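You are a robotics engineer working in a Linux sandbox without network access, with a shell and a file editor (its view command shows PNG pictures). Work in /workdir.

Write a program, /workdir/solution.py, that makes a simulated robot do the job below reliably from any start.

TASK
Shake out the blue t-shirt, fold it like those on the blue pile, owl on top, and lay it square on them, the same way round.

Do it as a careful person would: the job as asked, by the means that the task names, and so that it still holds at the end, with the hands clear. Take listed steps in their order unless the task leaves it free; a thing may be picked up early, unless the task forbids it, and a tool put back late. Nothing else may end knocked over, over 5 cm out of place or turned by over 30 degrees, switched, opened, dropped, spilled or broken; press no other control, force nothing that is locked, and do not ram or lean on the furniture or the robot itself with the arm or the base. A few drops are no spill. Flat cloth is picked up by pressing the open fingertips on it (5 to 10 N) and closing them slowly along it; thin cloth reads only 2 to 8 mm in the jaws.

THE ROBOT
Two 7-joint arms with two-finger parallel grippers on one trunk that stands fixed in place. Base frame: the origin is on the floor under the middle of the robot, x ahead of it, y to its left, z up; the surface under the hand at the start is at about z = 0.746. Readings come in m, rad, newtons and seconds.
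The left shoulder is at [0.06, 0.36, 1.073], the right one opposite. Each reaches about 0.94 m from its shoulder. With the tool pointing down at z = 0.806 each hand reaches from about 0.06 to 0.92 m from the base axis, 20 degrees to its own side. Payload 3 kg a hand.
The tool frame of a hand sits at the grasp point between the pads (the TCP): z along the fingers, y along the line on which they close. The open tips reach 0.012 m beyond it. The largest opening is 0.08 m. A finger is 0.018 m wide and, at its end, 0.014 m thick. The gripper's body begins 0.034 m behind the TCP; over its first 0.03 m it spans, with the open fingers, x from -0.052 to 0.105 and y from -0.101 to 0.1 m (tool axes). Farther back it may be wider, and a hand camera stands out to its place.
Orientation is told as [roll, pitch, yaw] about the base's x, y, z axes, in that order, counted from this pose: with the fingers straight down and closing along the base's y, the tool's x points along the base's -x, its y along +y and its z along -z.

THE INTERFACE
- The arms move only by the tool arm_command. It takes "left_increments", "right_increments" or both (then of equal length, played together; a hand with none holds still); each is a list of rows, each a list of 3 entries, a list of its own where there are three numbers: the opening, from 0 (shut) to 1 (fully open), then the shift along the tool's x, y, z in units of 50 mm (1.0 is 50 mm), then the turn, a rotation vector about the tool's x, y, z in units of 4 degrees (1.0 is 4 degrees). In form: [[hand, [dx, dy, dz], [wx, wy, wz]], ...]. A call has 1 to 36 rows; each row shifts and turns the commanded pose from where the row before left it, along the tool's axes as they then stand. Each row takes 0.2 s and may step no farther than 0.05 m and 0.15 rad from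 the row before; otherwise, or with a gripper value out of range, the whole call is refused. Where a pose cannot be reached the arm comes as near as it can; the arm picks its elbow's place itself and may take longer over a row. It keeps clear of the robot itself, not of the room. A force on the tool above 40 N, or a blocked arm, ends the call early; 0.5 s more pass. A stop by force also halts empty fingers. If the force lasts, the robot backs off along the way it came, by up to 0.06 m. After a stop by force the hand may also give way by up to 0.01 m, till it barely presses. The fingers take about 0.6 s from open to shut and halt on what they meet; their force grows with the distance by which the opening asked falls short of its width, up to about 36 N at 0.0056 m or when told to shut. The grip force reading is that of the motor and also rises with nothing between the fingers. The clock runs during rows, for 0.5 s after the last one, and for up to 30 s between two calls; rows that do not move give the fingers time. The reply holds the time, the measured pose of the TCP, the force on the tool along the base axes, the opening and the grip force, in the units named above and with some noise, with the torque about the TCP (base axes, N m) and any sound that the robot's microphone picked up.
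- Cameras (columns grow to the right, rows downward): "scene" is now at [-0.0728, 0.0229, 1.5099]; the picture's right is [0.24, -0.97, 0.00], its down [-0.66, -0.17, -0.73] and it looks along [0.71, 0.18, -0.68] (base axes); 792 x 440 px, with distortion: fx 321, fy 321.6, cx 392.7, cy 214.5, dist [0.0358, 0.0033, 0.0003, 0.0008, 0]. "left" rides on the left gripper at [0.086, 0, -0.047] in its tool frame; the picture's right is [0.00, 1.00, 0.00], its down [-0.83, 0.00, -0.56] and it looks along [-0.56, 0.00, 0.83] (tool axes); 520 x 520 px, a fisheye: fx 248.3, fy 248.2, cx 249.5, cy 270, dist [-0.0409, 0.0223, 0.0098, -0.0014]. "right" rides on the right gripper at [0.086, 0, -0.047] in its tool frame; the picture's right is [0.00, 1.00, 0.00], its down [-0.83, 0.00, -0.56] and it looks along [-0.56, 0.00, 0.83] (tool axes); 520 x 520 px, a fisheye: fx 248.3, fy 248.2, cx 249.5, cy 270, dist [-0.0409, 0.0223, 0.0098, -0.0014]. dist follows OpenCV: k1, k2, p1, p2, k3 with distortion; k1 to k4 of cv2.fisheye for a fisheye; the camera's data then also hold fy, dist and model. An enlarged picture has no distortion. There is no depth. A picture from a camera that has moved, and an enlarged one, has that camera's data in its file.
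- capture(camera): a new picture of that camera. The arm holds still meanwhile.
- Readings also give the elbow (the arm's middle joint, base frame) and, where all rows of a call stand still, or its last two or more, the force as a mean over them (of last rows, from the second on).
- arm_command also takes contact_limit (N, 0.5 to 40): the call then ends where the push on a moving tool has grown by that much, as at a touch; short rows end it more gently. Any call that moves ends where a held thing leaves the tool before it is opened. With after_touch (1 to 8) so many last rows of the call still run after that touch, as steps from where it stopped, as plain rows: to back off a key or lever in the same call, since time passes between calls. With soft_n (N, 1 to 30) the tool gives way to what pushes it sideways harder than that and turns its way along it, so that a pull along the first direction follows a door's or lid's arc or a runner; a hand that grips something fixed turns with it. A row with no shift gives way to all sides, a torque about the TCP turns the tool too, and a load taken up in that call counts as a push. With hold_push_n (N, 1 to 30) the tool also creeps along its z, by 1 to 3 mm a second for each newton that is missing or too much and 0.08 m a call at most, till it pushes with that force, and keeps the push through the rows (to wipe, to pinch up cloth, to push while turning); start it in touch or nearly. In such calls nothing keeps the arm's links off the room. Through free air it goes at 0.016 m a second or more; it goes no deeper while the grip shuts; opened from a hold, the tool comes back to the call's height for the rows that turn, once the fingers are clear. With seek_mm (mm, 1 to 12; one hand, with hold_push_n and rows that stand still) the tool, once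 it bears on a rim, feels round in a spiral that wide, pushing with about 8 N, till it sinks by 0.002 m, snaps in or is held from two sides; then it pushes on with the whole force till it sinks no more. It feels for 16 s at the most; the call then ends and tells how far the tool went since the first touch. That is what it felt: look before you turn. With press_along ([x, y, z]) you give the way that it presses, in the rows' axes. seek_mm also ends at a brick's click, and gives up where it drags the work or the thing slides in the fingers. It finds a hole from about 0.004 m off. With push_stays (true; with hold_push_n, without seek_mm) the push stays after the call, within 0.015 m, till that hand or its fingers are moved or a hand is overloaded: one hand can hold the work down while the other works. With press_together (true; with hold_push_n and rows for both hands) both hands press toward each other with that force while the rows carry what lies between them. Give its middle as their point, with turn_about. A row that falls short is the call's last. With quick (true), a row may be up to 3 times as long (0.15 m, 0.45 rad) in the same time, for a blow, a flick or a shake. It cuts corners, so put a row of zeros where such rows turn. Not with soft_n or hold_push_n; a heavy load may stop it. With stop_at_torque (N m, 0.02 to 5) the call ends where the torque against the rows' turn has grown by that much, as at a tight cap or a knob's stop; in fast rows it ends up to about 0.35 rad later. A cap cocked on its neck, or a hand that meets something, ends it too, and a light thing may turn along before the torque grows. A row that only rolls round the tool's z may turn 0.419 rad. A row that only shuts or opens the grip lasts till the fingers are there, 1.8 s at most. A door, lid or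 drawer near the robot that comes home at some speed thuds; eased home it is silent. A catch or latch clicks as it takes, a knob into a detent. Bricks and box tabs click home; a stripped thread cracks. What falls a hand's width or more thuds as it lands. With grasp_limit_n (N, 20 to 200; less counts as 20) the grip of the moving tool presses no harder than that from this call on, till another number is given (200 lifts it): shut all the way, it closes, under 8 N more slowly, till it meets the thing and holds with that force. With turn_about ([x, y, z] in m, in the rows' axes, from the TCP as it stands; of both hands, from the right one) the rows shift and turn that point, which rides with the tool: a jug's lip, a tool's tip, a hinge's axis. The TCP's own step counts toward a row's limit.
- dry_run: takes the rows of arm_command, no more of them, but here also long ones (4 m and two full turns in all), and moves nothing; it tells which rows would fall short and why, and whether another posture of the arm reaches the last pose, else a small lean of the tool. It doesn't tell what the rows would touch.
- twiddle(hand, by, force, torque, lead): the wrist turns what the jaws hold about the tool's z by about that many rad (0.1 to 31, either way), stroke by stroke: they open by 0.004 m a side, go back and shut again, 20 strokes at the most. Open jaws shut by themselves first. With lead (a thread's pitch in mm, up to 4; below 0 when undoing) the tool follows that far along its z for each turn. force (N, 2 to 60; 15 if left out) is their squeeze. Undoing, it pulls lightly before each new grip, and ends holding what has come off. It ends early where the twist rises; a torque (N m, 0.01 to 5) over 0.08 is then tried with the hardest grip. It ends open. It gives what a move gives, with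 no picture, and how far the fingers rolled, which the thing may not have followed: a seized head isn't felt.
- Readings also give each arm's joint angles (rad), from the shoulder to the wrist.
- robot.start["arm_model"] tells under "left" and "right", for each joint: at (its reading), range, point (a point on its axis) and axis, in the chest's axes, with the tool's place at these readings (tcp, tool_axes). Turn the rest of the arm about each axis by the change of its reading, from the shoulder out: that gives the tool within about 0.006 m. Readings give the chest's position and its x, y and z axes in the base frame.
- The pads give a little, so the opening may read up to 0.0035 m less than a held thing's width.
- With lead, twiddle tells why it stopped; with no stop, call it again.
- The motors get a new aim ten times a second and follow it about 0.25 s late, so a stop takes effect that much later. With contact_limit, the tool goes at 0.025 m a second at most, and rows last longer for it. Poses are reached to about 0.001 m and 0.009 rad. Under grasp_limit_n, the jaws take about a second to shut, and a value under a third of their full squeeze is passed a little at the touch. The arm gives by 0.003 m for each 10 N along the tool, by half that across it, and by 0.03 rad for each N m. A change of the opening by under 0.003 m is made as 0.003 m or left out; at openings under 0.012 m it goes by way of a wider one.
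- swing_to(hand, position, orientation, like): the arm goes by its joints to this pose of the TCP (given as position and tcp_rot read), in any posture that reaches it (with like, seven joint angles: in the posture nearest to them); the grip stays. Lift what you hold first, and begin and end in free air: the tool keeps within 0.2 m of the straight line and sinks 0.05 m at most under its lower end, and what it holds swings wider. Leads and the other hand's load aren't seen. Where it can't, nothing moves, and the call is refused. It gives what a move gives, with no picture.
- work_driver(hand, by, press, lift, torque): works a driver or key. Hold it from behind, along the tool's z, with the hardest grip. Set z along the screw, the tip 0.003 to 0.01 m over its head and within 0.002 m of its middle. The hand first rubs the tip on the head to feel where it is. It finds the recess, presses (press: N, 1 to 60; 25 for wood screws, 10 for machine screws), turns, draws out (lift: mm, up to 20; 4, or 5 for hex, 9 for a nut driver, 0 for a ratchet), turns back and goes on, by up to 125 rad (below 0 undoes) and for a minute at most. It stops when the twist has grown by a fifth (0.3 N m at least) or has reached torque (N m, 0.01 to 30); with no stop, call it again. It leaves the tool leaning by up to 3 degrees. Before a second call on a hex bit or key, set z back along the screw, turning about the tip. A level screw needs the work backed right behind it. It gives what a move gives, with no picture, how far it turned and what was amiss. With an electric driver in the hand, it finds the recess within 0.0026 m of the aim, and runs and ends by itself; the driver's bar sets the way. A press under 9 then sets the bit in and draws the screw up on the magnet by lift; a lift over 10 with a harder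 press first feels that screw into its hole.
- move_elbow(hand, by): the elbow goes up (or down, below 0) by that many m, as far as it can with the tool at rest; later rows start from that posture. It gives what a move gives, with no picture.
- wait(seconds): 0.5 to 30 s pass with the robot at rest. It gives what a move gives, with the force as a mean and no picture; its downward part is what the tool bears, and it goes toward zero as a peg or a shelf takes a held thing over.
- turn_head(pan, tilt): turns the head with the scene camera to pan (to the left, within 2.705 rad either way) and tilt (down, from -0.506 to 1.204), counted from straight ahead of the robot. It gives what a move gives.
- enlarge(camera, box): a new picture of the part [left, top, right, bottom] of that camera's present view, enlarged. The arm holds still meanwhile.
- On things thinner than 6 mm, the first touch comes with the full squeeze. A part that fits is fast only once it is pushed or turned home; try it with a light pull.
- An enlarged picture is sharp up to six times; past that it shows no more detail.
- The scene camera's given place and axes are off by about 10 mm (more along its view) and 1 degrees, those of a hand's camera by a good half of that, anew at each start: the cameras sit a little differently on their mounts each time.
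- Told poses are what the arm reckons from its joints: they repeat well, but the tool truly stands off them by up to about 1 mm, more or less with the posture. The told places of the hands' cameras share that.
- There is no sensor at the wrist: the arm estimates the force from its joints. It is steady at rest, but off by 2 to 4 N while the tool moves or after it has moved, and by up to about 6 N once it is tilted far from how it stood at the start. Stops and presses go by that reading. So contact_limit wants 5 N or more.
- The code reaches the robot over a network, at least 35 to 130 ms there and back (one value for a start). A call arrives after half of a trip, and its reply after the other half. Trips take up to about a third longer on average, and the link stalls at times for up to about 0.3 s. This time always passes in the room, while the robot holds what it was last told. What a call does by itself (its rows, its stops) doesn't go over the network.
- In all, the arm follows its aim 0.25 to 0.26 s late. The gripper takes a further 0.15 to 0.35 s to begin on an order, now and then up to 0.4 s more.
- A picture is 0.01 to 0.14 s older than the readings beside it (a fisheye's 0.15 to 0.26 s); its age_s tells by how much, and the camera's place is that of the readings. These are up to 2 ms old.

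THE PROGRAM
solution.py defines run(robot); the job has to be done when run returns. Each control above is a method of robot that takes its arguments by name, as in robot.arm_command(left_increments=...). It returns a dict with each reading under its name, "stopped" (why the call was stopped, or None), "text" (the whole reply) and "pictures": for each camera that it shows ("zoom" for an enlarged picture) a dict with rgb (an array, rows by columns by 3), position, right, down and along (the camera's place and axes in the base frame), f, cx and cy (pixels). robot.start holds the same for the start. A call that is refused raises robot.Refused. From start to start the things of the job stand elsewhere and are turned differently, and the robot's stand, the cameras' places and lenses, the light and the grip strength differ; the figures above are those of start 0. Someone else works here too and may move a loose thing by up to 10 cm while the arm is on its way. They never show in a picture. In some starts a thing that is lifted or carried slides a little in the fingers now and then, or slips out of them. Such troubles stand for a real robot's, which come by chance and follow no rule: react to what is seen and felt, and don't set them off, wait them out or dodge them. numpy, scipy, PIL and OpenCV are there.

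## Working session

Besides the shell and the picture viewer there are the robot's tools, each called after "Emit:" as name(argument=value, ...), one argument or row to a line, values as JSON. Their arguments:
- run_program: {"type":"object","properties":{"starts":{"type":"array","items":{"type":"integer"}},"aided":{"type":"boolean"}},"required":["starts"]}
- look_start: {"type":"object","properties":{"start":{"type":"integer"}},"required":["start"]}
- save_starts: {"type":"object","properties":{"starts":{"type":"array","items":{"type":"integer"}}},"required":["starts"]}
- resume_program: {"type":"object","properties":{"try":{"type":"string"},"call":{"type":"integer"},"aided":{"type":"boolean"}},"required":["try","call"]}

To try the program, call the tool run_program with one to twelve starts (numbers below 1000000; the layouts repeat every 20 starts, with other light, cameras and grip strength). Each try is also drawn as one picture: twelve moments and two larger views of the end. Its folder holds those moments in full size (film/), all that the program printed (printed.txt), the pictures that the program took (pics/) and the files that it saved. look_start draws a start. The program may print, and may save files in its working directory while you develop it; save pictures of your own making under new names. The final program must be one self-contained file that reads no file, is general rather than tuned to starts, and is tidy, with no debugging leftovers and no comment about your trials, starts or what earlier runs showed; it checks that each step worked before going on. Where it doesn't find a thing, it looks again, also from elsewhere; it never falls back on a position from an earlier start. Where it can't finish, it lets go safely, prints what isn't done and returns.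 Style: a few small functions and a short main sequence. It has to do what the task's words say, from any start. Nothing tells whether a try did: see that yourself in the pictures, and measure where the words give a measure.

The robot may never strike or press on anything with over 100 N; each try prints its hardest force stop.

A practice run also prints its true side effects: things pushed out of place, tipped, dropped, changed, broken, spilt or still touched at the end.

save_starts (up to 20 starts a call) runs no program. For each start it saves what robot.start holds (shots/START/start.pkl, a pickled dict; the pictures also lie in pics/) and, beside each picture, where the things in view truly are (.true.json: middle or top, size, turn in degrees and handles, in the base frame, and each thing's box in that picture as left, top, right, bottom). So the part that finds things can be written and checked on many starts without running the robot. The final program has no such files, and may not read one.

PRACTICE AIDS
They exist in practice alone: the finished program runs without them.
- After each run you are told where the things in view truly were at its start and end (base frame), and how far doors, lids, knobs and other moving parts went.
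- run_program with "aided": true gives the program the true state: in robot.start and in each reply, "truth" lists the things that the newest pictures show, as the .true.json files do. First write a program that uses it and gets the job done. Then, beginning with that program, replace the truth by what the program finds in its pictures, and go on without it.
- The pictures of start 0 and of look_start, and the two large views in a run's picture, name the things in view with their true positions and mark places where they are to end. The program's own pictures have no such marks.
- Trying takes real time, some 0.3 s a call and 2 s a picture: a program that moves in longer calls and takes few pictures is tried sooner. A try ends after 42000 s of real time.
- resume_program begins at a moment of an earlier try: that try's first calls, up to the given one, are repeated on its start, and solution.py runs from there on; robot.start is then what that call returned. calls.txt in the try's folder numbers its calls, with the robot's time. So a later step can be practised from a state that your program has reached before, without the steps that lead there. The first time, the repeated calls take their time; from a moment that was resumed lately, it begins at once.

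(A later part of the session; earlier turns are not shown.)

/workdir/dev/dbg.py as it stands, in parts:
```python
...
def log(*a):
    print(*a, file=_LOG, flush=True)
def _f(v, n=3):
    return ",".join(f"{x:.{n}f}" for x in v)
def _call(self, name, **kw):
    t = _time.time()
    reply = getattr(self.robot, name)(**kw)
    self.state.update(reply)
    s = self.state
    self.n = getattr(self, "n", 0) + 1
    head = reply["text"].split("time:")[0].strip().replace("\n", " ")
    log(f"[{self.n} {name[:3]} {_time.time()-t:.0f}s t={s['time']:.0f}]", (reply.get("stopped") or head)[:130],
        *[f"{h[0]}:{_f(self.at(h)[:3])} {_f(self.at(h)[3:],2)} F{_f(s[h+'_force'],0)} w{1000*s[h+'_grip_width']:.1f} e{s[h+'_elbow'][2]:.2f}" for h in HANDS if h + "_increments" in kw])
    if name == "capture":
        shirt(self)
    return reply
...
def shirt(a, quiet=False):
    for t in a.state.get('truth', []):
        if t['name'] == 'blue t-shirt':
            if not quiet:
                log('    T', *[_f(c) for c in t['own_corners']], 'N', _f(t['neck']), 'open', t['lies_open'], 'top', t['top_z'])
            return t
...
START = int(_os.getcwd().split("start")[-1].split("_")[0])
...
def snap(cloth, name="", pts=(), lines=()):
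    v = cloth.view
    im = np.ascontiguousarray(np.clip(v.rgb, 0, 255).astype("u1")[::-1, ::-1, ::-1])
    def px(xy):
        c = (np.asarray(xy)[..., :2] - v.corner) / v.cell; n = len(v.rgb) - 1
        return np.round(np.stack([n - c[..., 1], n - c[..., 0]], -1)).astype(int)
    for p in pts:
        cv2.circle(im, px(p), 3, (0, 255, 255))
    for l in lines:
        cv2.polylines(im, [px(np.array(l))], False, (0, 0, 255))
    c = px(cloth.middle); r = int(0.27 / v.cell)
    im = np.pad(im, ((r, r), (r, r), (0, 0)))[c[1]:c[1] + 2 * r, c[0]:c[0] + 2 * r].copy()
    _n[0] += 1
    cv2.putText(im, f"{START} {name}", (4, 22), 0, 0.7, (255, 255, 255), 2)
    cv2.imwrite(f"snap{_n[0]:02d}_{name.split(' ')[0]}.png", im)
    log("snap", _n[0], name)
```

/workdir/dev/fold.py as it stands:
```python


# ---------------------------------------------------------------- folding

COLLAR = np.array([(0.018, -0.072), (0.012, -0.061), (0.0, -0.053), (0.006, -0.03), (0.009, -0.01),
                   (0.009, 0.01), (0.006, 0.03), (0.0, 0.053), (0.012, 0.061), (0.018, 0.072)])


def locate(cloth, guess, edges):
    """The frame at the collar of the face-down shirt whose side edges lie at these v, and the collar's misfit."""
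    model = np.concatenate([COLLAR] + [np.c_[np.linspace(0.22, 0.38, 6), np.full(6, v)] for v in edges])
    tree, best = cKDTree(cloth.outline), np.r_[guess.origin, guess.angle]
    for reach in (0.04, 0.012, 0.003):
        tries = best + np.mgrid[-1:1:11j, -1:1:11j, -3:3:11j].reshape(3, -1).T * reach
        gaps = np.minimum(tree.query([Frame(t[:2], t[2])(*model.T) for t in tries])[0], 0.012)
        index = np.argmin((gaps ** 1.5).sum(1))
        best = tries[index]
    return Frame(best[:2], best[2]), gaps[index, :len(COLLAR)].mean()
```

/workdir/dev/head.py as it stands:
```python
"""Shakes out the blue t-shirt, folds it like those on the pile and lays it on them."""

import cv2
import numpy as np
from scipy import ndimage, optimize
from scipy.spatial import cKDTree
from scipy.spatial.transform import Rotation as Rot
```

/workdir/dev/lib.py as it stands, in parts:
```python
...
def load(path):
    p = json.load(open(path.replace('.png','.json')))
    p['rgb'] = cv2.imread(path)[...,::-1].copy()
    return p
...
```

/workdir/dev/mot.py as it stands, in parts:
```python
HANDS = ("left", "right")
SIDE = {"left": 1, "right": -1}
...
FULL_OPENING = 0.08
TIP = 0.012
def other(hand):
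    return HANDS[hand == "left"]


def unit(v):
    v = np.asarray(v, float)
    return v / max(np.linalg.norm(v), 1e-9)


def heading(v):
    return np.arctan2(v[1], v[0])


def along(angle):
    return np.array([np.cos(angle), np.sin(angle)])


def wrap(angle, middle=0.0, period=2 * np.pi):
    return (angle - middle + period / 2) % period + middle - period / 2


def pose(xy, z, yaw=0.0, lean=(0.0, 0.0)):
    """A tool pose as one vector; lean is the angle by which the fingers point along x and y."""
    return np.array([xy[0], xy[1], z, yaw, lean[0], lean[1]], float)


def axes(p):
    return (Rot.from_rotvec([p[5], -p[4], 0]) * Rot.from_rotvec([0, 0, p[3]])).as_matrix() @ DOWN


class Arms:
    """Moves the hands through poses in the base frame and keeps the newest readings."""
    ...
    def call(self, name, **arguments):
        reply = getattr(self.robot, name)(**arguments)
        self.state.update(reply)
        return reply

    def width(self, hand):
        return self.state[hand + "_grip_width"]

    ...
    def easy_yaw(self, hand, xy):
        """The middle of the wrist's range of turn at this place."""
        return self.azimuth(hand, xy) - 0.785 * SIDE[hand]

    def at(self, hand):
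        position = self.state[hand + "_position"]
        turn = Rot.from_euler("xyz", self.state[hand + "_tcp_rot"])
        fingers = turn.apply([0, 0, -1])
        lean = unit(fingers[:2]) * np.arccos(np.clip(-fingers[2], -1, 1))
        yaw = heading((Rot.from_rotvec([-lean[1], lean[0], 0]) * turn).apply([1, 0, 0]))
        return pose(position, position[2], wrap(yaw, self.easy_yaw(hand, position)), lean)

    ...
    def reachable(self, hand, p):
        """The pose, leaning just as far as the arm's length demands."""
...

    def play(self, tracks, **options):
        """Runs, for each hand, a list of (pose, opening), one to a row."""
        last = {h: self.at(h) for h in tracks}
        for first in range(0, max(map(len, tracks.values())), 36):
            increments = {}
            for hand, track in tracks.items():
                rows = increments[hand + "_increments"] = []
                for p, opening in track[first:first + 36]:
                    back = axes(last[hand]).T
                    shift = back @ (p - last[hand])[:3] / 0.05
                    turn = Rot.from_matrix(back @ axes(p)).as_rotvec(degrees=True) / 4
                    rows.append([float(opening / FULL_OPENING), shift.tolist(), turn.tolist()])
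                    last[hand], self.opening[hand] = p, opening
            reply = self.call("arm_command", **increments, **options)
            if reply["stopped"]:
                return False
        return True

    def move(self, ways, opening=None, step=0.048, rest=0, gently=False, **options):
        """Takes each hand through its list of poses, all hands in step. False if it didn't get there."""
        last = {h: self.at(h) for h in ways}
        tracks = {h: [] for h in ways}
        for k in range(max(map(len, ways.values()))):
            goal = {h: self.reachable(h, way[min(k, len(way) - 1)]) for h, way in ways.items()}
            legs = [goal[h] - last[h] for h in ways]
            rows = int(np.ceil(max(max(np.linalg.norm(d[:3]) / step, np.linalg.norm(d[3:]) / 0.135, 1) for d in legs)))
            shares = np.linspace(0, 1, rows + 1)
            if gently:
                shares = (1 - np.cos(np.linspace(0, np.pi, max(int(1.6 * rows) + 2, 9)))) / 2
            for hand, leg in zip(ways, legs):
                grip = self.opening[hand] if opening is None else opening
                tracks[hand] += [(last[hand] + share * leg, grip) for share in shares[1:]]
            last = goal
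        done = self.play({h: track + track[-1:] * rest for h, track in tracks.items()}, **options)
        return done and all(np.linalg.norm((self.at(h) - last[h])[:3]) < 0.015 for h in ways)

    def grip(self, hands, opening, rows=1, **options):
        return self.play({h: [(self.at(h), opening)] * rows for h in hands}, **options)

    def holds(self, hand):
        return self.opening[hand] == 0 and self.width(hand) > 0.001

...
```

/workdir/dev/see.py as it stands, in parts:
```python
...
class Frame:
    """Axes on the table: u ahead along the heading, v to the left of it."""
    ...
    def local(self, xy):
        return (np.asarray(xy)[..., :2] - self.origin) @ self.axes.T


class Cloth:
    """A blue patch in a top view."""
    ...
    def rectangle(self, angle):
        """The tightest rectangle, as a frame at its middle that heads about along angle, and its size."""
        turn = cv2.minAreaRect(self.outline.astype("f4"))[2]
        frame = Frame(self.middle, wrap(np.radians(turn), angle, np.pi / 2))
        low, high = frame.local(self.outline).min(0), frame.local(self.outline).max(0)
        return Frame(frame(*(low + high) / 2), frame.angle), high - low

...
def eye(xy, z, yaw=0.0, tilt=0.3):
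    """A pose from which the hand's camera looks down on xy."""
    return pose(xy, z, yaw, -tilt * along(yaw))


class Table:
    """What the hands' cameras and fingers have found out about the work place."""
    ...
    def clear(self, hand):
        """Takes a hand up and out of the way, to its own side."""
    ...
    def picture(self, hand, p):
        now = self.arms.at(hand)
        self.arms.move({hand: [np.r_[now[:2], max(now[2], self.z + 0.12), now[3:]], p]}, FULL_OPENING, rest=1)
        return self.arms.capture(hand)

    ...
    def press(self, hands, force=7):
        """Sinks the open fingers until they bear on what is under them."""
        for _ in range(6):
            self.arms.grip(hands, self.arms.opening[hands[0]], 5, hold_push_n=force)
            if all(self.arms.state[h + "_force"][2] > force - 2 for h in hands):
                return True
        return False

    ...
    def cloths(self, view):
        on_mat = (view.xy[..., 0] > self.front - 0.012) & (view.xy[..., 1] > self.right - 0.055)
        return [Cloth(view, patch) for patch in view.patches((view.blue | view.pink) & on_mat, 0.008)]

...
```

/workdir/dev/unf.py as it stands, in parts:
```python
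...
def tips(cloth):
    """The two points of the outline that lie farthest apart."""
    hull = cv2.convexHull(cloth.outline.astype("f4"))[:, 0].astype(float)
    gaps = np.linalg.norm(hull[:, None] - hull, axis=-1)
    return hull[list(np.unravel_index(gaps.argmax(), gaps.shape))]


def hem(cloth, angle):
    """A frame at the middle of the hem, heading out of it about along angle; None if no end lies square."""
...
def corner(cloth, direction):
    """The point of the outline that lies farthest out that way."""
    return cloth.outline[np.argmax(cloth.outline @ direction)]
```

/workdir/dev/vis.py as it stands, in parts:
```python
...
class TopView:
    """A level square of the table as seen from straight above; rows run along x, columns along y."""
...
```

View /workdir/v/t.png

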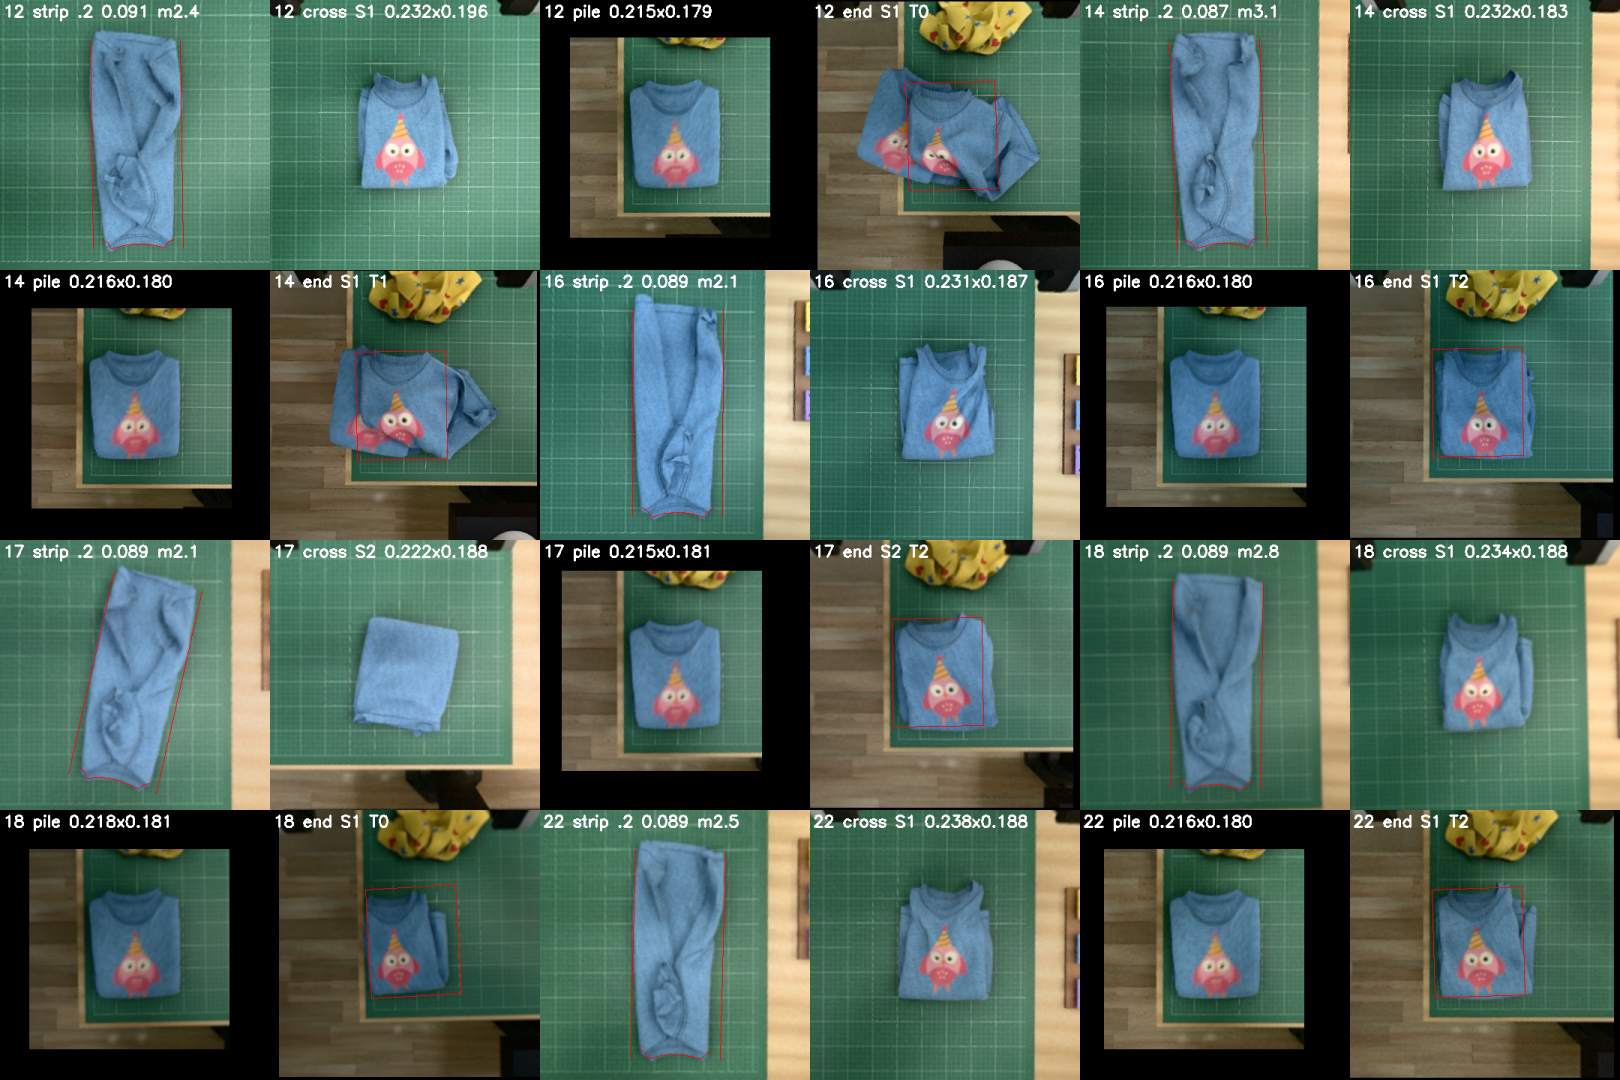

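View /workdir/start0/pics/000_scene.png

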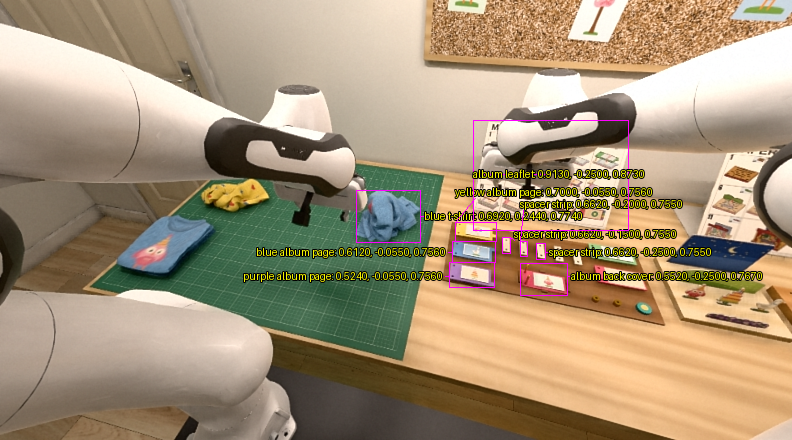

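```bash
cd /workdir/runs && tail -32 013_start16/log.txt | cut -c1-220; echo; tail -14 013_start21/log.txt | cut -c1-260; ls 013_start16 | head -40; python3 - <<'E'
import pickle
s=pickle.load(open('/workdir/shots/0/start.pkl','rb'))
print(s['arm_model']['left'])
E
```

```text
[97 arm 3s t=219]  l:0.462,0.792,1.062 -0.00,-0.30,-0.00 F0,0,-1 w80.1 e1.36
[98 cap 2s t=219] taken
snap 9 pile 0.216x0.180
[99 arm 2s t=222]  l:0.626,0.364,0.977 -0.94,0.00,0.00 F1,1,0 w80.1 e1.37 r:0.651,-0.038,0.974 1.06,-0.00,0.00 F-1,-1,-0 w39.8 e1.31
[100 arm 28s t=226]  l:0.535,0.227,0.773 -1.51,0.01,-0.16 F-0,0,1 w55.1 e1.30 r:0.543,0.086,0.773 1.63,-0.00,0.14 F0,-2,-0 w54.7 e1.23
[101 arm 38s t=228]  l:0.536,0.226,0.767 -1.51,0.01,-0.16 F-0,2,2 w55.1 e1.30 r:0.543,0.088,0.762 1.63,0.00,0.15 F0,-2,4 w54.7 e1.22
[102 arm 45s t=229]  l:0.536,0.226,0.764 -1.51,0.01,-0.16 F0,0,5 w55.1 e1.30 r:0.544,0.089,0.761 1.63,0.01,0.15 F-0,-2,6 w54.7 e1.22
[103 arm 175s t=235]  l:0.536,0.226,0.764 -1.51,0.01,-0.15 F-1,1,5 w7.7 e1.30 r:0.544,0.089,0.761 1.63,-0.00,0.15 F1,1,6 w7.5 e1.22
grab [7.7, 7.5]
[104 arm 25s t=236]  l:0.534,0.229,0.773 -1.51,0.01,-0.15 F0,-0,0 w7.5 e1.30 r:0.542,0.086,0.771 1.63,-0.01,0.15 F1,0,-2 w7.1 e1.22
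[105 arm 85s t=238]  l:0.337,0.178,0.772 -1.55,0.00,-0.15 F-1,-1,1 w7.5 e1.35 r:0.339,0.036,0.771 1.58,-0.00,0.15 F0,-1,0 w7.1 e1.31
[106 arm 48s t=240]  l:0.337,0.178,0.772 -1.55,0.00,-0.15 F-1,-0,1 w55.4 e1.35 r:0.339,0.036,0.771 1.58,-0.00,0.15 F0,-2,0 w55.1 e1.31
[107 arm 26s t=243]  l:0.336,0.206,0.895 -1.56,-0.10,-0.09 F0,-0,0 w55.4 e1.36 r:0.340,0.007,0.895 1.58,-0.00,0.15 F1,-1,-1 w55.3 e1.38
[108 arm 3s t=246]  r:0.420,-0.350,1.042 0.00,-0.00,0.01 F1,0,-1 w55.3 e1.35
[109 arm 3s t=251]  l:0.498,0.111,1.043 0.00,-0.30,-0.00 F-1,-0,1 w80.1 e1.38
[110 cap 1s t=251] taken
snap 10 packet S1 0.222x0.186
[111 arm 10s t=254]  l:0.428,0.191,0.775 0.00,0.00,0.00 F0,0,-0 w60.0 e1.33
[112 arm 37s t=256]  l:0.428,0.190,0.766 0.00,0.00,0.00 F-0,0,1 w60.0 e1.33
[113 arm 36s t=257]  l:0.428,0.190,0.762 -0.00,0.00,-0.00 F-0,-1,3 w59.8 e1.33
[114 arm 38s t=259]  l:0.428,0.190,0.761 -0.00,0.00,-0.01 F-2,-1,6 w59.8 e1.33
[115 arm 47s t=261]  l:0.428,0.190,0.762 0.00,0.00,-0.00 F-0,-2,7 w6.6 e1.33
grab [6.6]
[116 arm 149s t=268]  l:0.416,0.830,0.830 0.01,0.00,0.01 F-0,-0,1 w6.3 e1.03
[117 arm 26s t=270]  l:0.416,0.830,0.830 0.01,0.00,0.00 F-0,1,1 w60.4 e1.03
[118 arm 5s t=271]  l:0.416,0.830,0.930 0.01,0.00,0.00 F-0,0,-0 w60.4 e1.12
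[119 arm 2s t=273]  l:0.468,0.774,1.065 0.00,-0.31,0.00 F-0,1,-0 w80.1 e1.15
[120 cap 1s t=273] taken
snap 11 end S1 T2
[121 arm 3s t=277]  l:0.420,0.573,0.885 1.57,0.00,0.20 F-0,1,1 w80.1 e1.11
[122 cap 1s t=277] taken
[123 arm 3s t=281]  l:0.420,0.709,1.044 0.00,0.00,0.00 F0,0,2 w80.1 e1.26

[114 arm 12s t=249]  l:0.416,0.285,0.775 0.02,0.00,0.00 F1,-0,1 w60.1 e1.35
[115 arm 41s t=250]  l:0.416,0.284,0.766 0.02,0.00,-0.00 F0,0,2 w60.1 e1.34
[116 arm 41s t=252]  l:0.416,0.284,0.764 0.02,0.00,-0.01 F-0,0,6 w60.1 e1.34
[117 arm 39s t=253]  l:0.416,0.284,0.764 0.01,-0.00,-0.00 F1,-2,6 w4.6 e1.34
grab [4.6]
[118 arm 133s t=259]  l:0.418,0.829,0.846 0.02,-0.00,0.00 F-0,-1,-2 w4.6 e1.05
[119 arm 32s t=261]  l:0.418,0.829,0.846 0.01,-0.00,0.00 F-1,-0,-1 w60.1 e1.05
[120 arm 1s t=262]  l:0.417,0.830,0.947 0.01,-0.00,0.00 F0,-1,-0 w60.1 e1.14
[121 arm 2s t=264]  l:0.423,0.832,0.955 0.01,-0.02,0.01 F0,-0,0 w80.0 e1.20
[122 cap 1s t=264] taken
snap 12 end S2 T1
[123 arm 3s t=267]  l:0.418,0.674,0.885 1.57,-0.00,0.20 F2,0,-0 w80.0 e1.12
[124 cap 1s t=267] taken
[125 arm 2s t=271]  l:0.420,0.802,1.043 0.00,-0.00,-0.01 F0,-1,-1 w80.0 e1.25
calls.txt
film
film.png
log.txt
pics
printed.txt
snap01_heap.png
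snap02_heap.png
snap03_lay1.png
snap04_side1.0.png
snap05_side-1.0.png
snap06_side-1.1.png
snap07_strip.png
snap08_cross.png
snap09_pile.png
snap10_packet.png
snap11_end.png
solution.py
{'at': [0.08168, -0.52063, 0.06283, 2.74104, 0.04084, 0.92293, 0.11537], 'range': [[-2.86234, 2.86234], [-1.72788, 1.72788], [-2.86234, 2.86234], [0.10472, 3.03687], [-2.86234, 2.86234], [-0.57596, 3.12414], [-3.64774, 2.07694]], 'point': [[0.06, 0.36, 0.0], [0.06, 0.36, 0.0], [-0.0967, 0.3728, 0.2741], [-0.0259, 0.3618, 0.3151], [0.3271, 0.3188, 0.1483], [0.3271, 0.3188, 0.1483], [0.4143, 0.3089, 0.0411]], 'axis': [[0.0, 0.0, -1.0], [0.0816, 0.9967, 0.0], [0.4958, -0.0406, -0.8675], [0.1356, 0.9903, 0.0312], [-0.791, 0.0893, 0.6052], [0.1111, 0.9938, -0.0014], [0.0023, 0.0011, 1.0]], 'slides': [False, False, False, False, False, False, False], 'tcp': [0.414, 0.3087, -0.0589], 'tool_axes': [[-1.0, -0.0041, 0.0023], [-0.0041, 1.0, -0.0011], [-0.0023, -0.0011, -1.0]]}
```

```bash
cd /workdir && python3 - <<'E'
import json,glob
for f in sorted(glob.glob('shots/0/pics/*.true.json')+glob.glob('shots/0/*.true.json')):
    d=json.load(open(f))
    for t in (d if isinstance(d,list) else d.get('things',d)):
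        if 'shirt' in str(t.get('name','')) or 'pile' in str(t.get('name','')): print(f, t)
E
grep -h "length\|^frame" runs/013_start1[2468]/log.txt | head -40; cat dev/mont.py
```

```text
shots/0/pics/000_left.true.json {'name': 'blue t-shirt', 'centre': [0.692, 0.244, 0.774], 'corners': [[0.582, 0.271, 0.746], [0.765, 0.14, 0.75], [0.798, 0.223, 0.744], [0.6, 0.325, 0.745]], 'top_z': 0.853, 'own_corners': [[0.616, 0.222, 0.743], [0.684, 0.246, 0.743], [0.762, 0.159, 0.743], [0.621, 0.307, 0.743]], 'lies_open': 0.2, 'neck': [0.779, 0.241, 0.747], 'box': [166, 286, 263, 382]}
shots/0/pics/000_right.true.json {'name': 'blue t-shirt', 'centre': [0.692, 0.244, 0.774], 'corners': [[0.582, 0.271, 0.746], [0.765, 0.14, 0.75], [0.798, 0.223, 0.744], [0.6, 0.325, 0.745]], 'top_z': 0.853, 'own_corners': [[0.616, 0.222, 0.743], [0.684, 0.246, 0.743], [0.762, 0.159, 0.743], [0.621, 0.307, 0.743]], 'lies_open': 0.2, 'neck': [0.779, 0.241, 0.747], 'box': [392, 178, 500, 309]}
shots/0/pics/000_scene.true.json {'name': 'blue t-shirt', 'centre': [0.692, 0.244, 0.774], 'corners': [[0.582, 0.271, 0.746], [0.765, 0.14, 0.75], [0.798, 0.223, 0.744], [0.6, 0.325, 0.745]], 'top_z': 0.853, 'own_corners': [[0.616, 0.222, 0.743], [0.684, 0.246, 0.743], [0.762, 0.159, 0.743], [0.621, 0.307, 0.743]], 'lies_open': 0.2, 'neck': [0.779, 0.241, 0.747], 'box': [356, 190, 420, 242]}
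frame [0.304 0.   ] -0.0 z 0.7426 S 0 T 0 rise 0.55
frame [ 0.293 -0.009] 0.033
frame [0.292 0.004] -0.001
frame [ 0.295 -0.001] 0.026
frame [ 0.294 -0.011] 0.045
length 0.42998526931699266
frame [0.307 0.062] -0.0 z 0.7428 S 0 T 1 rise 0.55
frame [0.303 0.035] 0.069
frame [0.303 0.04 ] 0.05
frame [0.305 0.045] 0.036
frame [0.303 0.031] 0.068
length 0.4296587295874204
frame [0.307 0.209] -0.07103183652318405 z 0.7434 S 0 T 2 rise 0.55
frame [0.299 0.173] 0.012
frame [0.301 0.177] -0.015
frame [0.298 0.16 ] 0.03
length 0.42341134609791425
frame [0.307 0.158] -0.0 z 0.7419 S 0 T 0 rise 0.8
frame [0.294 0.145] 0.047
frame [0.293 0.156] 0.029
frame [0.296 0.153] 0.014
frame [0.291 0.14 ] 0.035
length 0.4292873017811631
import sys,glob,cv2,numpy as np
def mont(paths,out,h=440,W=1600):
    ims=[]
    for p in paths:
        im=cv2.imread(p) if isinstance(p,str) else p
        im=cv2.resize(im,(int(im.shape[1]*h/im.shape[0]),h),interpolation=cv2.INTER_AREA)
        if isinstance(p,str): cv2.putText(im,'/'.join(p.split('/')[-3::2]),(4,14),0,0.45,(0,255,255),1)
        ims.append(im)
    rows=[];row=[]
    for im in ims:
        if row and sum(i.shape[1] for i in row)+im.shape[1]>W: rows.append(row);row=[]
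        row.append(im)
    rows.append(row)
    rows=[np.hstack(r) for r in rows]; w=max(r.shape[1] for r in rows)
    cv2.imwrite(out,np.vstack([np.pad(r,((0,0),(0,w-r.shape[1]),(0,0))) for r in rows]))
if __name__=='__main__':
    mont(sys.argv[2:],'/workdir/v/t.png',int(sys.argv[1]))
```

```bash
cd /workdir/dev && cp mot.py mot_013.py && python3 - <<'E'
s=open('mot.py').read()
old=s[s.index("    def play(self"):s.index("    def move(self")]
new='''    def send(self, tracks, **options):
        """One call of rows: for each hand a list of (pose, opening)."""
        increments = {}
        for hand, track in tracks.items():
            rows, last = increments.setdefault(hand + "_increments", []), self.at(hand)
            for p, opening in track:
                back = axes(last).T
                shift = back @ (p - last)[:3] / 0.05
                turn = Rot.from_matrix(back @ axes(p)).as_rotvec(degrees=True) / 4
                rows.append([float(opening / FULL_OPENING), shift.tolist(), turn.tolist()])
                last, self.opening[hand] = p, opening
        return not self.call("arm_command", **increments, **options)["stopped"]

    def gap(self, hand, p):
        return np.linalg.norm((self.at(hand) - p) * [1, 1, 1, 0.15, 0.15, 0.15])

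    def raise_elbow(self, hand):
        self.call("move_elbow", hand=hand, by=0.3)

    def move(self, ways, opening=None, step=0.048, rest=0, gently=False, **options):
        """Takes each hand through its list of poses, all hands in step. False if they didn't get there."""
        for _ in range(3):
            tracks, legs = self.plan(ways, opening, step, rest, gently)
            for first in range(0, len(legs), 36):
                part = {h: track[first:first + 36] for h, track in tracks.items()}
                if not self.send(part, **options):
                    return False
                gaps = np.max([[self.gap(h, p) for p, _ in track] for h, track in part.items()], axis=0)
                if gaps[-1] > 0.012:
                    break
            else:
                return True
            ways = {h: way[legs[first + gaps.argmin()]:] for h, way in ways.items()}
            for hand in ways:
                self.raise_elbow(hand)
        return False

    def plan(self, ways, opening, step, rest, gently):
        """Cuts the ways into rows; also tells to which leg of the ways each row belongs."""
        last, tracks, legs = {h: self.at(h) for h in ways}, {h: [] for h in ways}, []
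        for k, goals in enumerate(zip(*ways.values())):
            shifts = {h: self.reachable(h, goal) - last[h] for h, goal in zip(ways, goals)}
            rows = int(np.ceil(max(max(np.linalg.norm(d[:3]) / step, np.linalg.norm(d[3:]) / 0.135, 1) for d in shifts.values())))
            shares = np.linspace(0, 1, rows + 1)[1:]
            if gently:
                shares = (1 - np.cos(np.linspace(0, np.pi, max(int(1.6 * rows) + 2, 9))[1:])) / 2
            for hand, shift in shifts.items():
                tracks[hand] += [(last[hand] + share * shift, opening or self.opening[hand]) for share in shares]
                last[hand] = last[hand] + shift
            legs += [k] * len(shares)
        return {h: track + track[-1:] * rest for h, track in tracks.items()}, legs + legs[-1:] * rest

'''
s=s.replace(old,new)
old=s[s.index("    def move(self, ways, opening=None, step=0.048, rest=0, gently=False, **options):\n        \"\"\"Takes each hand through its list of poses, all hands in step. False if it didn't"):s.index("    def grip(self")]
s=s.replace(old,"")
s=s.replace("return self.play({h: [(self.at(h), opening)] * rows for h in hands}, **options)","return self.send({h: [(self.at(h), opening)] * rows for h in hands}, **options)")
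open('mot.py','w').write(s)
d=open('dbg.py').read()
d=d.replace("""log('    T', *[_f(c) for c in t['own_corners']], 'N', _f(t['neck']), 'open', t['lies_open'], 'top', t['top_z'])""",
"""c = np.array(t['corners'])
                log('    T', *[_f(k) for k in c], 'size', _f(np.linalg.norm(np.diff(c[:, :2], axis=0), axis=1)), 'N', _f(t['neck']), 'open', t['lies_open'], 'top', t['top_z'])""")
d=d.replace("""    cv2.putText(im, f"{START} {name}", (4, 22), 0, 0.7, (255, 255, 255), 2)
""","""    cv2.putText(im, f"{START} {name}", (4, 22), 0, 0.7, (255, 255, 255), 2)
    t = _A and shirt(_A[0], True)
    if t:
        cv2.putText(im, f"top {t['top_z']}", (4, 2 * r - 8), 0, 0.7, (255, 255, 255), 2)
""")
d=d.replace("    self.n = getattr","    _A[:] = [self]\n    self.n = getattr").replace("def _call(","_A = []\ndef _call(")
open('dbg.py','w').write(d)
E
sed -n 78,140p mot.py
```

```text
    def reachable(self, hand, p):
        """The pose, leaning just as far as the arm's length demands."""
        p = np.array(p, float)
        for _ in range(60):
            length = self.stretch(hand, p)
            if 0.24 <= length <= 0.70:
                break
            p[4:] += 0.01 * along(self.azimuth(hand, p)) * (1 if length > 0.70 else -1)
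        return p

    def send(self, tracks, **options):
        """One call of rows: for each hand a list of (pose, opening)."""
        increments = {}
        for hand, track in tracks.items():
            rows, last = increments.setdefault(hand + "_increments", []), self.at(hand)
            for p, opening in track:
                back = axes(last).T
                shift = back @ (p - last)[:3] / 0.05
                turn = Rot.from_matrix(back @ axes(p)).as_rotvec(degrees=True) / 4
                rows.append([float(opening / FULL_OPENING), shift.tolist(), turn.tolist()])
                last, self.opening[hand] = p, opening
        return not self.call("arm_command", **increments, **options)["stopped"]

    def gap(self, hand, p):
        return np.linalg.norm((self.at(hand) - p) * [1, 1, 1, 0.15, 0.15, 0.15])

    def raise_elbow(self, hand):
        self.call("move_elbow", hand=hand, by=0.3)

    def move(self, ways, opening=None, step=0.048, rest=0, gently=False, **options):
        """Takes each hand through its list of poses, all hands in step. False if they didn't get there."""
        for _ in range(3):
            tracks, legs = self.plan(ways, opening, step, rest, gently)
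            for first in range(0, len(legs), 36):
                part = {h: track[first:first + 36] for h, track in tracks.items()}
                if not self.send(part, **options):
                    return False
                gaps = np.max([[self.gap(h, p) for p, _ in track] for h, track in part.items()], axis=0)
                if gaps[-1] > 0.012:
                    break
            else:
                return True
            ways = {h: way[legs[first + gaps.argmin()]:] for h, way in ways.items()}
            for hand in ways:
                self.raise_elbow(hand)
        return False

    def plan(self, ways, opening, step, rest, gently):
        """Cuts the ways into rows; also tells to which leg of the ways each row belongs."""
        last, tracks, legs = {h: self.at(h) for h in ways}, {h: [] for h in ways}, []
        for k, goals in enumerate(zip(*ways.values())):
            shifts = {h: self.reachable(h, goal) - last[h] for h, goal in zip(ways, goals)}
            rows = int(np.ceil(max(max(np.linalg.norm(d[:3]) / step, np.linalg.norm(d[3:]) / 0.135, 1) for d in shifts.values())))
            shares = np.linspace(0, 1, rows + 1)[1:]
            if gently:
                shares = (1 - np.cos(np.linspace(0, np.pi, max(int(1.6 * rows) + 2, 9))[1:])) / 2
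            for hand, shift in shifts.items():
                tracks[hand] += [(last[hand] + share * shift, opening or self.opening[hand]) for share in shares]
                last[hand] = last[hand] + shift
            legs += [k] * len(shares)
        return {h: track + track[-1:] * rest for h, track in tracks.items()}, legs + legs[-1:] * rest

    def grip(self, hands, opening, rows=1, **options):
```

```bash
cd /workdir/dev && sed -i 's/for first in range(0, len(legs), 36):/for first in range(0, max(len(legs) - 1, 1), 35):/' mot.py && cat > e10.py <<'E'

def work_frame(table):
    collar = np.array([table.front + 0.06, max(table.right + 0.22, 0.0)])
    reach = np.linalg.norm(collar + [0.39, -0.07] - table.arms.shoulder["right"][:2])
    return Frame(collar, -np.clip((reach - 0.79) / 0.27, 0, 0.2))

def raised(p, z):
    return np.r_[p[:2], max(p[2], z), p[3:]]

def grab(table, spots, opening=0.045, thick=0.0, over=0.14):
    arms = table.arms
    def at(p, z):
        return np.r_[p[:2], table.z + z, p[3:]]
    ok = arms.move({h: [raised(arms.at(h), table.z + over), at(p, over), at(p, 0.04 + thick), at(p, 0.02 + thick)] for h, p in spots.items()}, opening)
    if not ok: log("NOT ARRIVED")
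    table.press(list(spots))
    arms.grip(spots, 0.0)
    log("grab", [round(1000 * arms.width(h), 1) for h in spots])
    return all(arms.holds(h) for h in spots)

def pair(table, frame, u, half, height, turn=np.pi / 2, lean=0.0, splay=0.0):
    return {h: pose(frame(u, SIDE[h] * half), table.z + TIP + height, frame.angle - SIDE[h] * turn, frame.axes.T @ [lean, -SIDE[h] * splay]) for h in HANDS}

def carry(table, frame, half, way, splay=0.0, **options):
    ps = [pair(table, frame, w[0], half, w[1], lean=w[2] if len(w) > 2 else 0.0, splay=splay) for w in way]
    ok = table.arms.move({h: [p[h] for p in ps] for h in HANDS}, **options)
    if not ok: log("NOT ARRIVED")
    return ok

def tip_spot(cloth, tip):
    return cloth.inside[np.linalg.norm(cloth.inside - tip, axis=1) < 0.028].mean(0)

def shake(table, frame, half, u, height):
    carry(table, frame, half, [(u + 0.02, height + 0.13)] * 2 + [(u - 0.02, height)] * 2 + [(u + 0.02, height + 0.13)] * 2 + [(u, height)] * 2, quick=True, step=0.145)

def unfold(table, frame, near):
    arms = table.arms
    for attempt in range(3):
        cloth = table.shirt(near, 0.33)
        near = cloth.middle
        a, b = sorted(tips(cloth), key=lambda p: p[1] - 0.5 * p[0])
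        snap(cloth, "heap", [a, b])
        out = heading(a - b)
        A, B = tip_spot(cloth, a), tip_spot(cloth, b)
        away = A - arms.shoulder["right"][:2]
        if np.linalg.norm(away) > 0.8:
            yaw = wrap(out, arms.easy_yaw("left", A), np.pi)
            grab(table, {"left": pose(A, 0, yaw)}, over=0.16)
            goal = A - unit(away) * max(np.linalg.norm(away) - 0.76, 0.06)
            turn = wrap(heading(goal - near) - out)
            arms.move({"left": [pose(A + 0.005 * along(out), table.z + 0.04, yaw), pose((A + goal) / 2 + 0.01 * along(out), table.z + 0.04, yaw + turn / 2), pose(goal, table.z + 0.022, yaw + turn)]})
            arms.grip(["left"], 0.045)
            continue
        spots = {"right": pose(A, 0, wrap(out + np.pi, arms.easy_yaw("right", A))), "left": pose(B, 0, wrap(out, arms.easy_yaw("left", B)))}
        arms.move({h: [p + np.r_[SIDE[h] * -0.08 * along(out), table.z + 0.22, 0, 0, 0]] for h, p in spots.items()})
        if grab(table, spots, over=0.16):
            break
        arms.grip(HANDS, 0.045)
    arms.move({h: [arms.at(h) + np.r_[-SIDE[h] * 0.04 * along(out), 0.15, 0, 0, 0]] for h in HANDS})
    carry(table, frame, 0.2, [(0.3, 0.4)], gently=True)
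    shake(table, frame, 0.2, 0.3, 0.38)
    carry(table, frame, 0.205, [(0.39, 0.34)], gently=True)
    carry(table, frame, 0.205, [(0.06, 0.02)], gently=True)
    arms.grip(HANDS, 0.05)
    cloth = table.shirt(frame(0.2, 0))
    end = hem(cloth, frame.angle)
    snap(cloth, "lay1")
    corners = {h: corner(cloth, along(end.angle + SIDE[h] * np.pi / 4)) for h in HANDS}
    end = Frame((corners["left"] + corners["right"]) / 2, heading(corners["left"] - corners["right"]) - np.pi / 2)
    half = np.linalg.norm(corners["left"] - corners["right"]) / 2 - 0.015
    grab(table, pair(table, end, -0.01, half, 0))
    carry(table, frame, half, [(0.28, 0.12), (0.12, 0.3)])
    carry(table, frame, half, [(-0.04, 0.44)], gently=True)
    carry(table, frame, half, [(0.02, 0.33), (0.09, 0.32), (0.3, 0.12), (0.395, 0.012)], step=0.035)
    arms.grip(HANDS, 0.045)

def arc(start, end, height, rest, tilt, n=8):
    return [(start + (end - start) * (1 - np.cos(t)) / 2, height * np.sin(t) + rest * t / np.pi, -np.sign(end - start) * tilt * t / np.pi) for t in np.linspace(0, np.pi, n + 1)[1:]]

def flip(table, frame, spot, fold, rise, opening, rest):
    arms = table.arms
    u, v = frame.local(spot)
    hand = "left" if np.linalg.norm(spot - arms.shoulder["left"][:2]) < 0.76 else "right"
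    yaw = wrap(frame.angle, arms.easy_yaw(hand, spot), np.pi)
    table.clear(other(hand))
    if grab(table, {hand: pose(spot, 0, yaw)}, opening, thick=0.004):
        arms.move({hand: [pose(frame(u, w), table.z + TIP + h, yaw, lean * frame.axes[1]) for w, h, lean in arc(v, 2 * fold - v, rise * abs(v - fold), rest, 0.35)]})
    arms.grip([hand], 0.04)

def fold_sides(table, frame, Fs, Fh, opening):
    for side, edges in ((1, [-0.157]), (-1, [0.085])):
        for attempt in range(5):
            cloth = table.shirt(frame(0.2, 0))
            frame, misfit = locate(cloth, frame, edges if attempt or side < 0 else [-0.157, 0.157])
            u, v = frame.local(cloth.outline).T
            out = side * v
            zone = (u < 0.2) if out[u < 0.2].max() > 0.135 else (u > 0.36) if out[u > 0.36].max() > 0.115 else u > 0
            top = out[zone].max()
            name = f"side{side}.{attempt} {top:.3f} m{1000*misfit:.1f}"
            lines = [frame(*COLLAR.T), frame([0, 0.415], 0.09), frame([0, 0.415], -0.09)]
            if top < 0.112 or attempt == 4:
                if side < 0:
                    snap(cloth, f"strip F{Fs} o{opening}", [], lines)
                break
            tip = np.median(cloth.outline[zone & (out > top - 0.004)], axis=0)
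            spot = tip_spot(cloth, tip)
            snap(cloth, name, [spot], lines)
            log("frame", frame.origin.round(3), round(frame.angle, 3))
            sleeve = frame.local(spot)[0] < 0.2 and top > 0.15
            flip(table, frame, spot, side * (Fs if sleeve else Fh), 0.5, opening, 0.018)
    return locate(cloth, frame, [0.085, -0.085])[0], cloth

def packet(table, near, name, angle):
    cloth = table.shirt(near, 0.3)
    cloth = max(table.cloths(TopView(cloth.view.camera, near, 0.25, table.z + 0.018)), key=lambda c: c.area)
    rect, size = cloth.rectangle(angle)
    snap(cloth, f"{name} {size[0]:.3f}x{size[1]:.3f}")
    return rect, size

def run(robot):
    arms = Arms(robot)
    table = Table(arms)
    pile = max((c for c in table.patches if c.shows_owl), key=Cloth.squareness)
    table.pile = pile.rectangle(0)[0]
    near = min((c for c in table.patches if c is not pile), key=lambda c: np.linalg.norm(c.middle - table.bare)).middle
    frame = work_frame(table)
    k = START % 12
    T, tilt, Fs, opening = k % 3, [0, 0.25][k // 3 % 2], [0.10, 0.11][k // 6], [0.045, 0.03][k % 2]
    log("frame", frame.origin, frame.angle, "z", table.z, "T", T, "tilt", tilt, "Fs", Fs, opening)
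    unfold(table, frame, near)
    frame, cloth = fold_sides(table, frame, Fs, 0.08, opening)
    arms.move({h: [p] for h, p in pair(table, frame, 0.22, 0.2, 0.22, turn=1.0).items()})
    grab(table, pair(table, frame, 0.024, 0.073, 0, splay=0.15), opening, thick=0.004)
    carry(table, frame, 0.073, arc(0.024, 0.395, 0.15, 0.03, 0.5, 10), splay=0.15)
    arms.grip(HANDS, 0.04)
    carry(table, frame, 0.1, [(frame.local(arms.at("left"))[0], 0.14)], splay=0.15)
    top = table.z + 0.042
    table.clear("right")
    view = table.view("left", eye(table.pile.origin + [0.05, 0], top + 0.28), table.pile.origin, 0.2, top - 0.005)
    pile = max(table.cloths(view), key=lambda c: c.area)
    table.pile, psize = pile.rectangle(0)
    P = table.pile
    snap(pile, f"pile {psize[0]:.3f}x{psize[1]:.3f}")
    rect, size = packet(table, frame(0.3, 0), "cross", frame.angle)
    if T == 0:
        goal = Frame([P.origin[0] + 0.02, max(table.right + 0.12, 0.1)], P.angle)
        arms.move({h: [p] for h, p in pair(table, rect, 0, 0.2, 0.22, turn=1.0).items()})
        e, half = size[0] / 2 - 0.016, max(size[1] / 2 - 0.022, 0.068)
        grab(table, pair(table, rect, -e, half, 0, splay=0.15), 0.055, thick=0.01)
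        carry(table, rect, half, [(-e, 0.02)], splay=0.15)
        carry(table, goal, half, [(-e, 0.015)], splay=0.15, step=0.03)
        arms.grip(HANDS, 0.055)
        carry(table, goal, 0.1, [(-e, 0.14)], splay=0.15)
        rect, size = packet(table, goal.origin, "dragged", goal.angle)
    toward = np.pi if T == 2 else np.pi / 2
    S, G = Frame(rect.origin, rect.angle + toward), Frame(P.origin, P.angle + toward)
    w = size[int(T != 2)] / 2
    yaw = -np.pi / 2 if T == 2 else 0.0
    def at(F, u, z, lean=0.0):
        return pose(F(u, 0), z + TIP, F.angle - toward + yaw, lean * F.axes[0])
    table.clear("right")
    grab(table, {"left": at(S, w - 0.022, 0, -tilt)}, 0.06, thick=0.012)
    if T == 0:
        way = [at(S, w - 0.02, table.z + 0.02), at(G, -w - 0.13, table.z + 0.03), at(G, -w - 0.02, top + 0.1), at(G, 0.0, top + 0.1), at(G, w - 0.006, top + 0.015)]
        arms.move({"left": way}, step=0.025)
    else:
        arms.move({"left": [at(S, w - 0.025, table.z + 0.04), at(S, 0.02, table.z + 1.4 * w), at(S, 0, table.z + 2 * w + 0.08)]}, step=0.025)
        arms.move({"left": [at(G, -w - 0.01, top + 2 * w + 0.04)]}, gently=True, step=0.035)
        arms.raise_elbow("left")
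        arms.move({"left": [at(G, -w, top + 2 * w - 0.02), at(G, -0.1 * w, top + 1.25 * w), at(G, 0.6 * w, top + 0.55 * w), at(G, w - 0.006, top + 0.015)]}, step=0.02)
    arms.grip(["left"], 0.06)
    arms.move({"left": [arms.at("left") + [0, 0, 0.1, 0, 0, 0]]})
    view = table.view("left", eye(P.origin + [0.05, 0], top + 0.28), P.origin, 0.27, top + 0.015)
    snap(max(table.cloths(view), key=lambda c: c.area), f"end T{T} t{tilt}", [], [P(np.array([-1, -1, 1, 1, -1]) * psize[0] / 2, np.array([-1, 1, 1, -1, -1]) * psize[1] / 2)])
    table.picture("left", pose(P(0.0, -0.2), top + 0.1, np.pi / 2, (0, 0.2)))
    table.clear("left")
E
./build.sh head.py mot.py vis.py see.py unf.py fold.py dbg.py e10.py
```

```text
built
```

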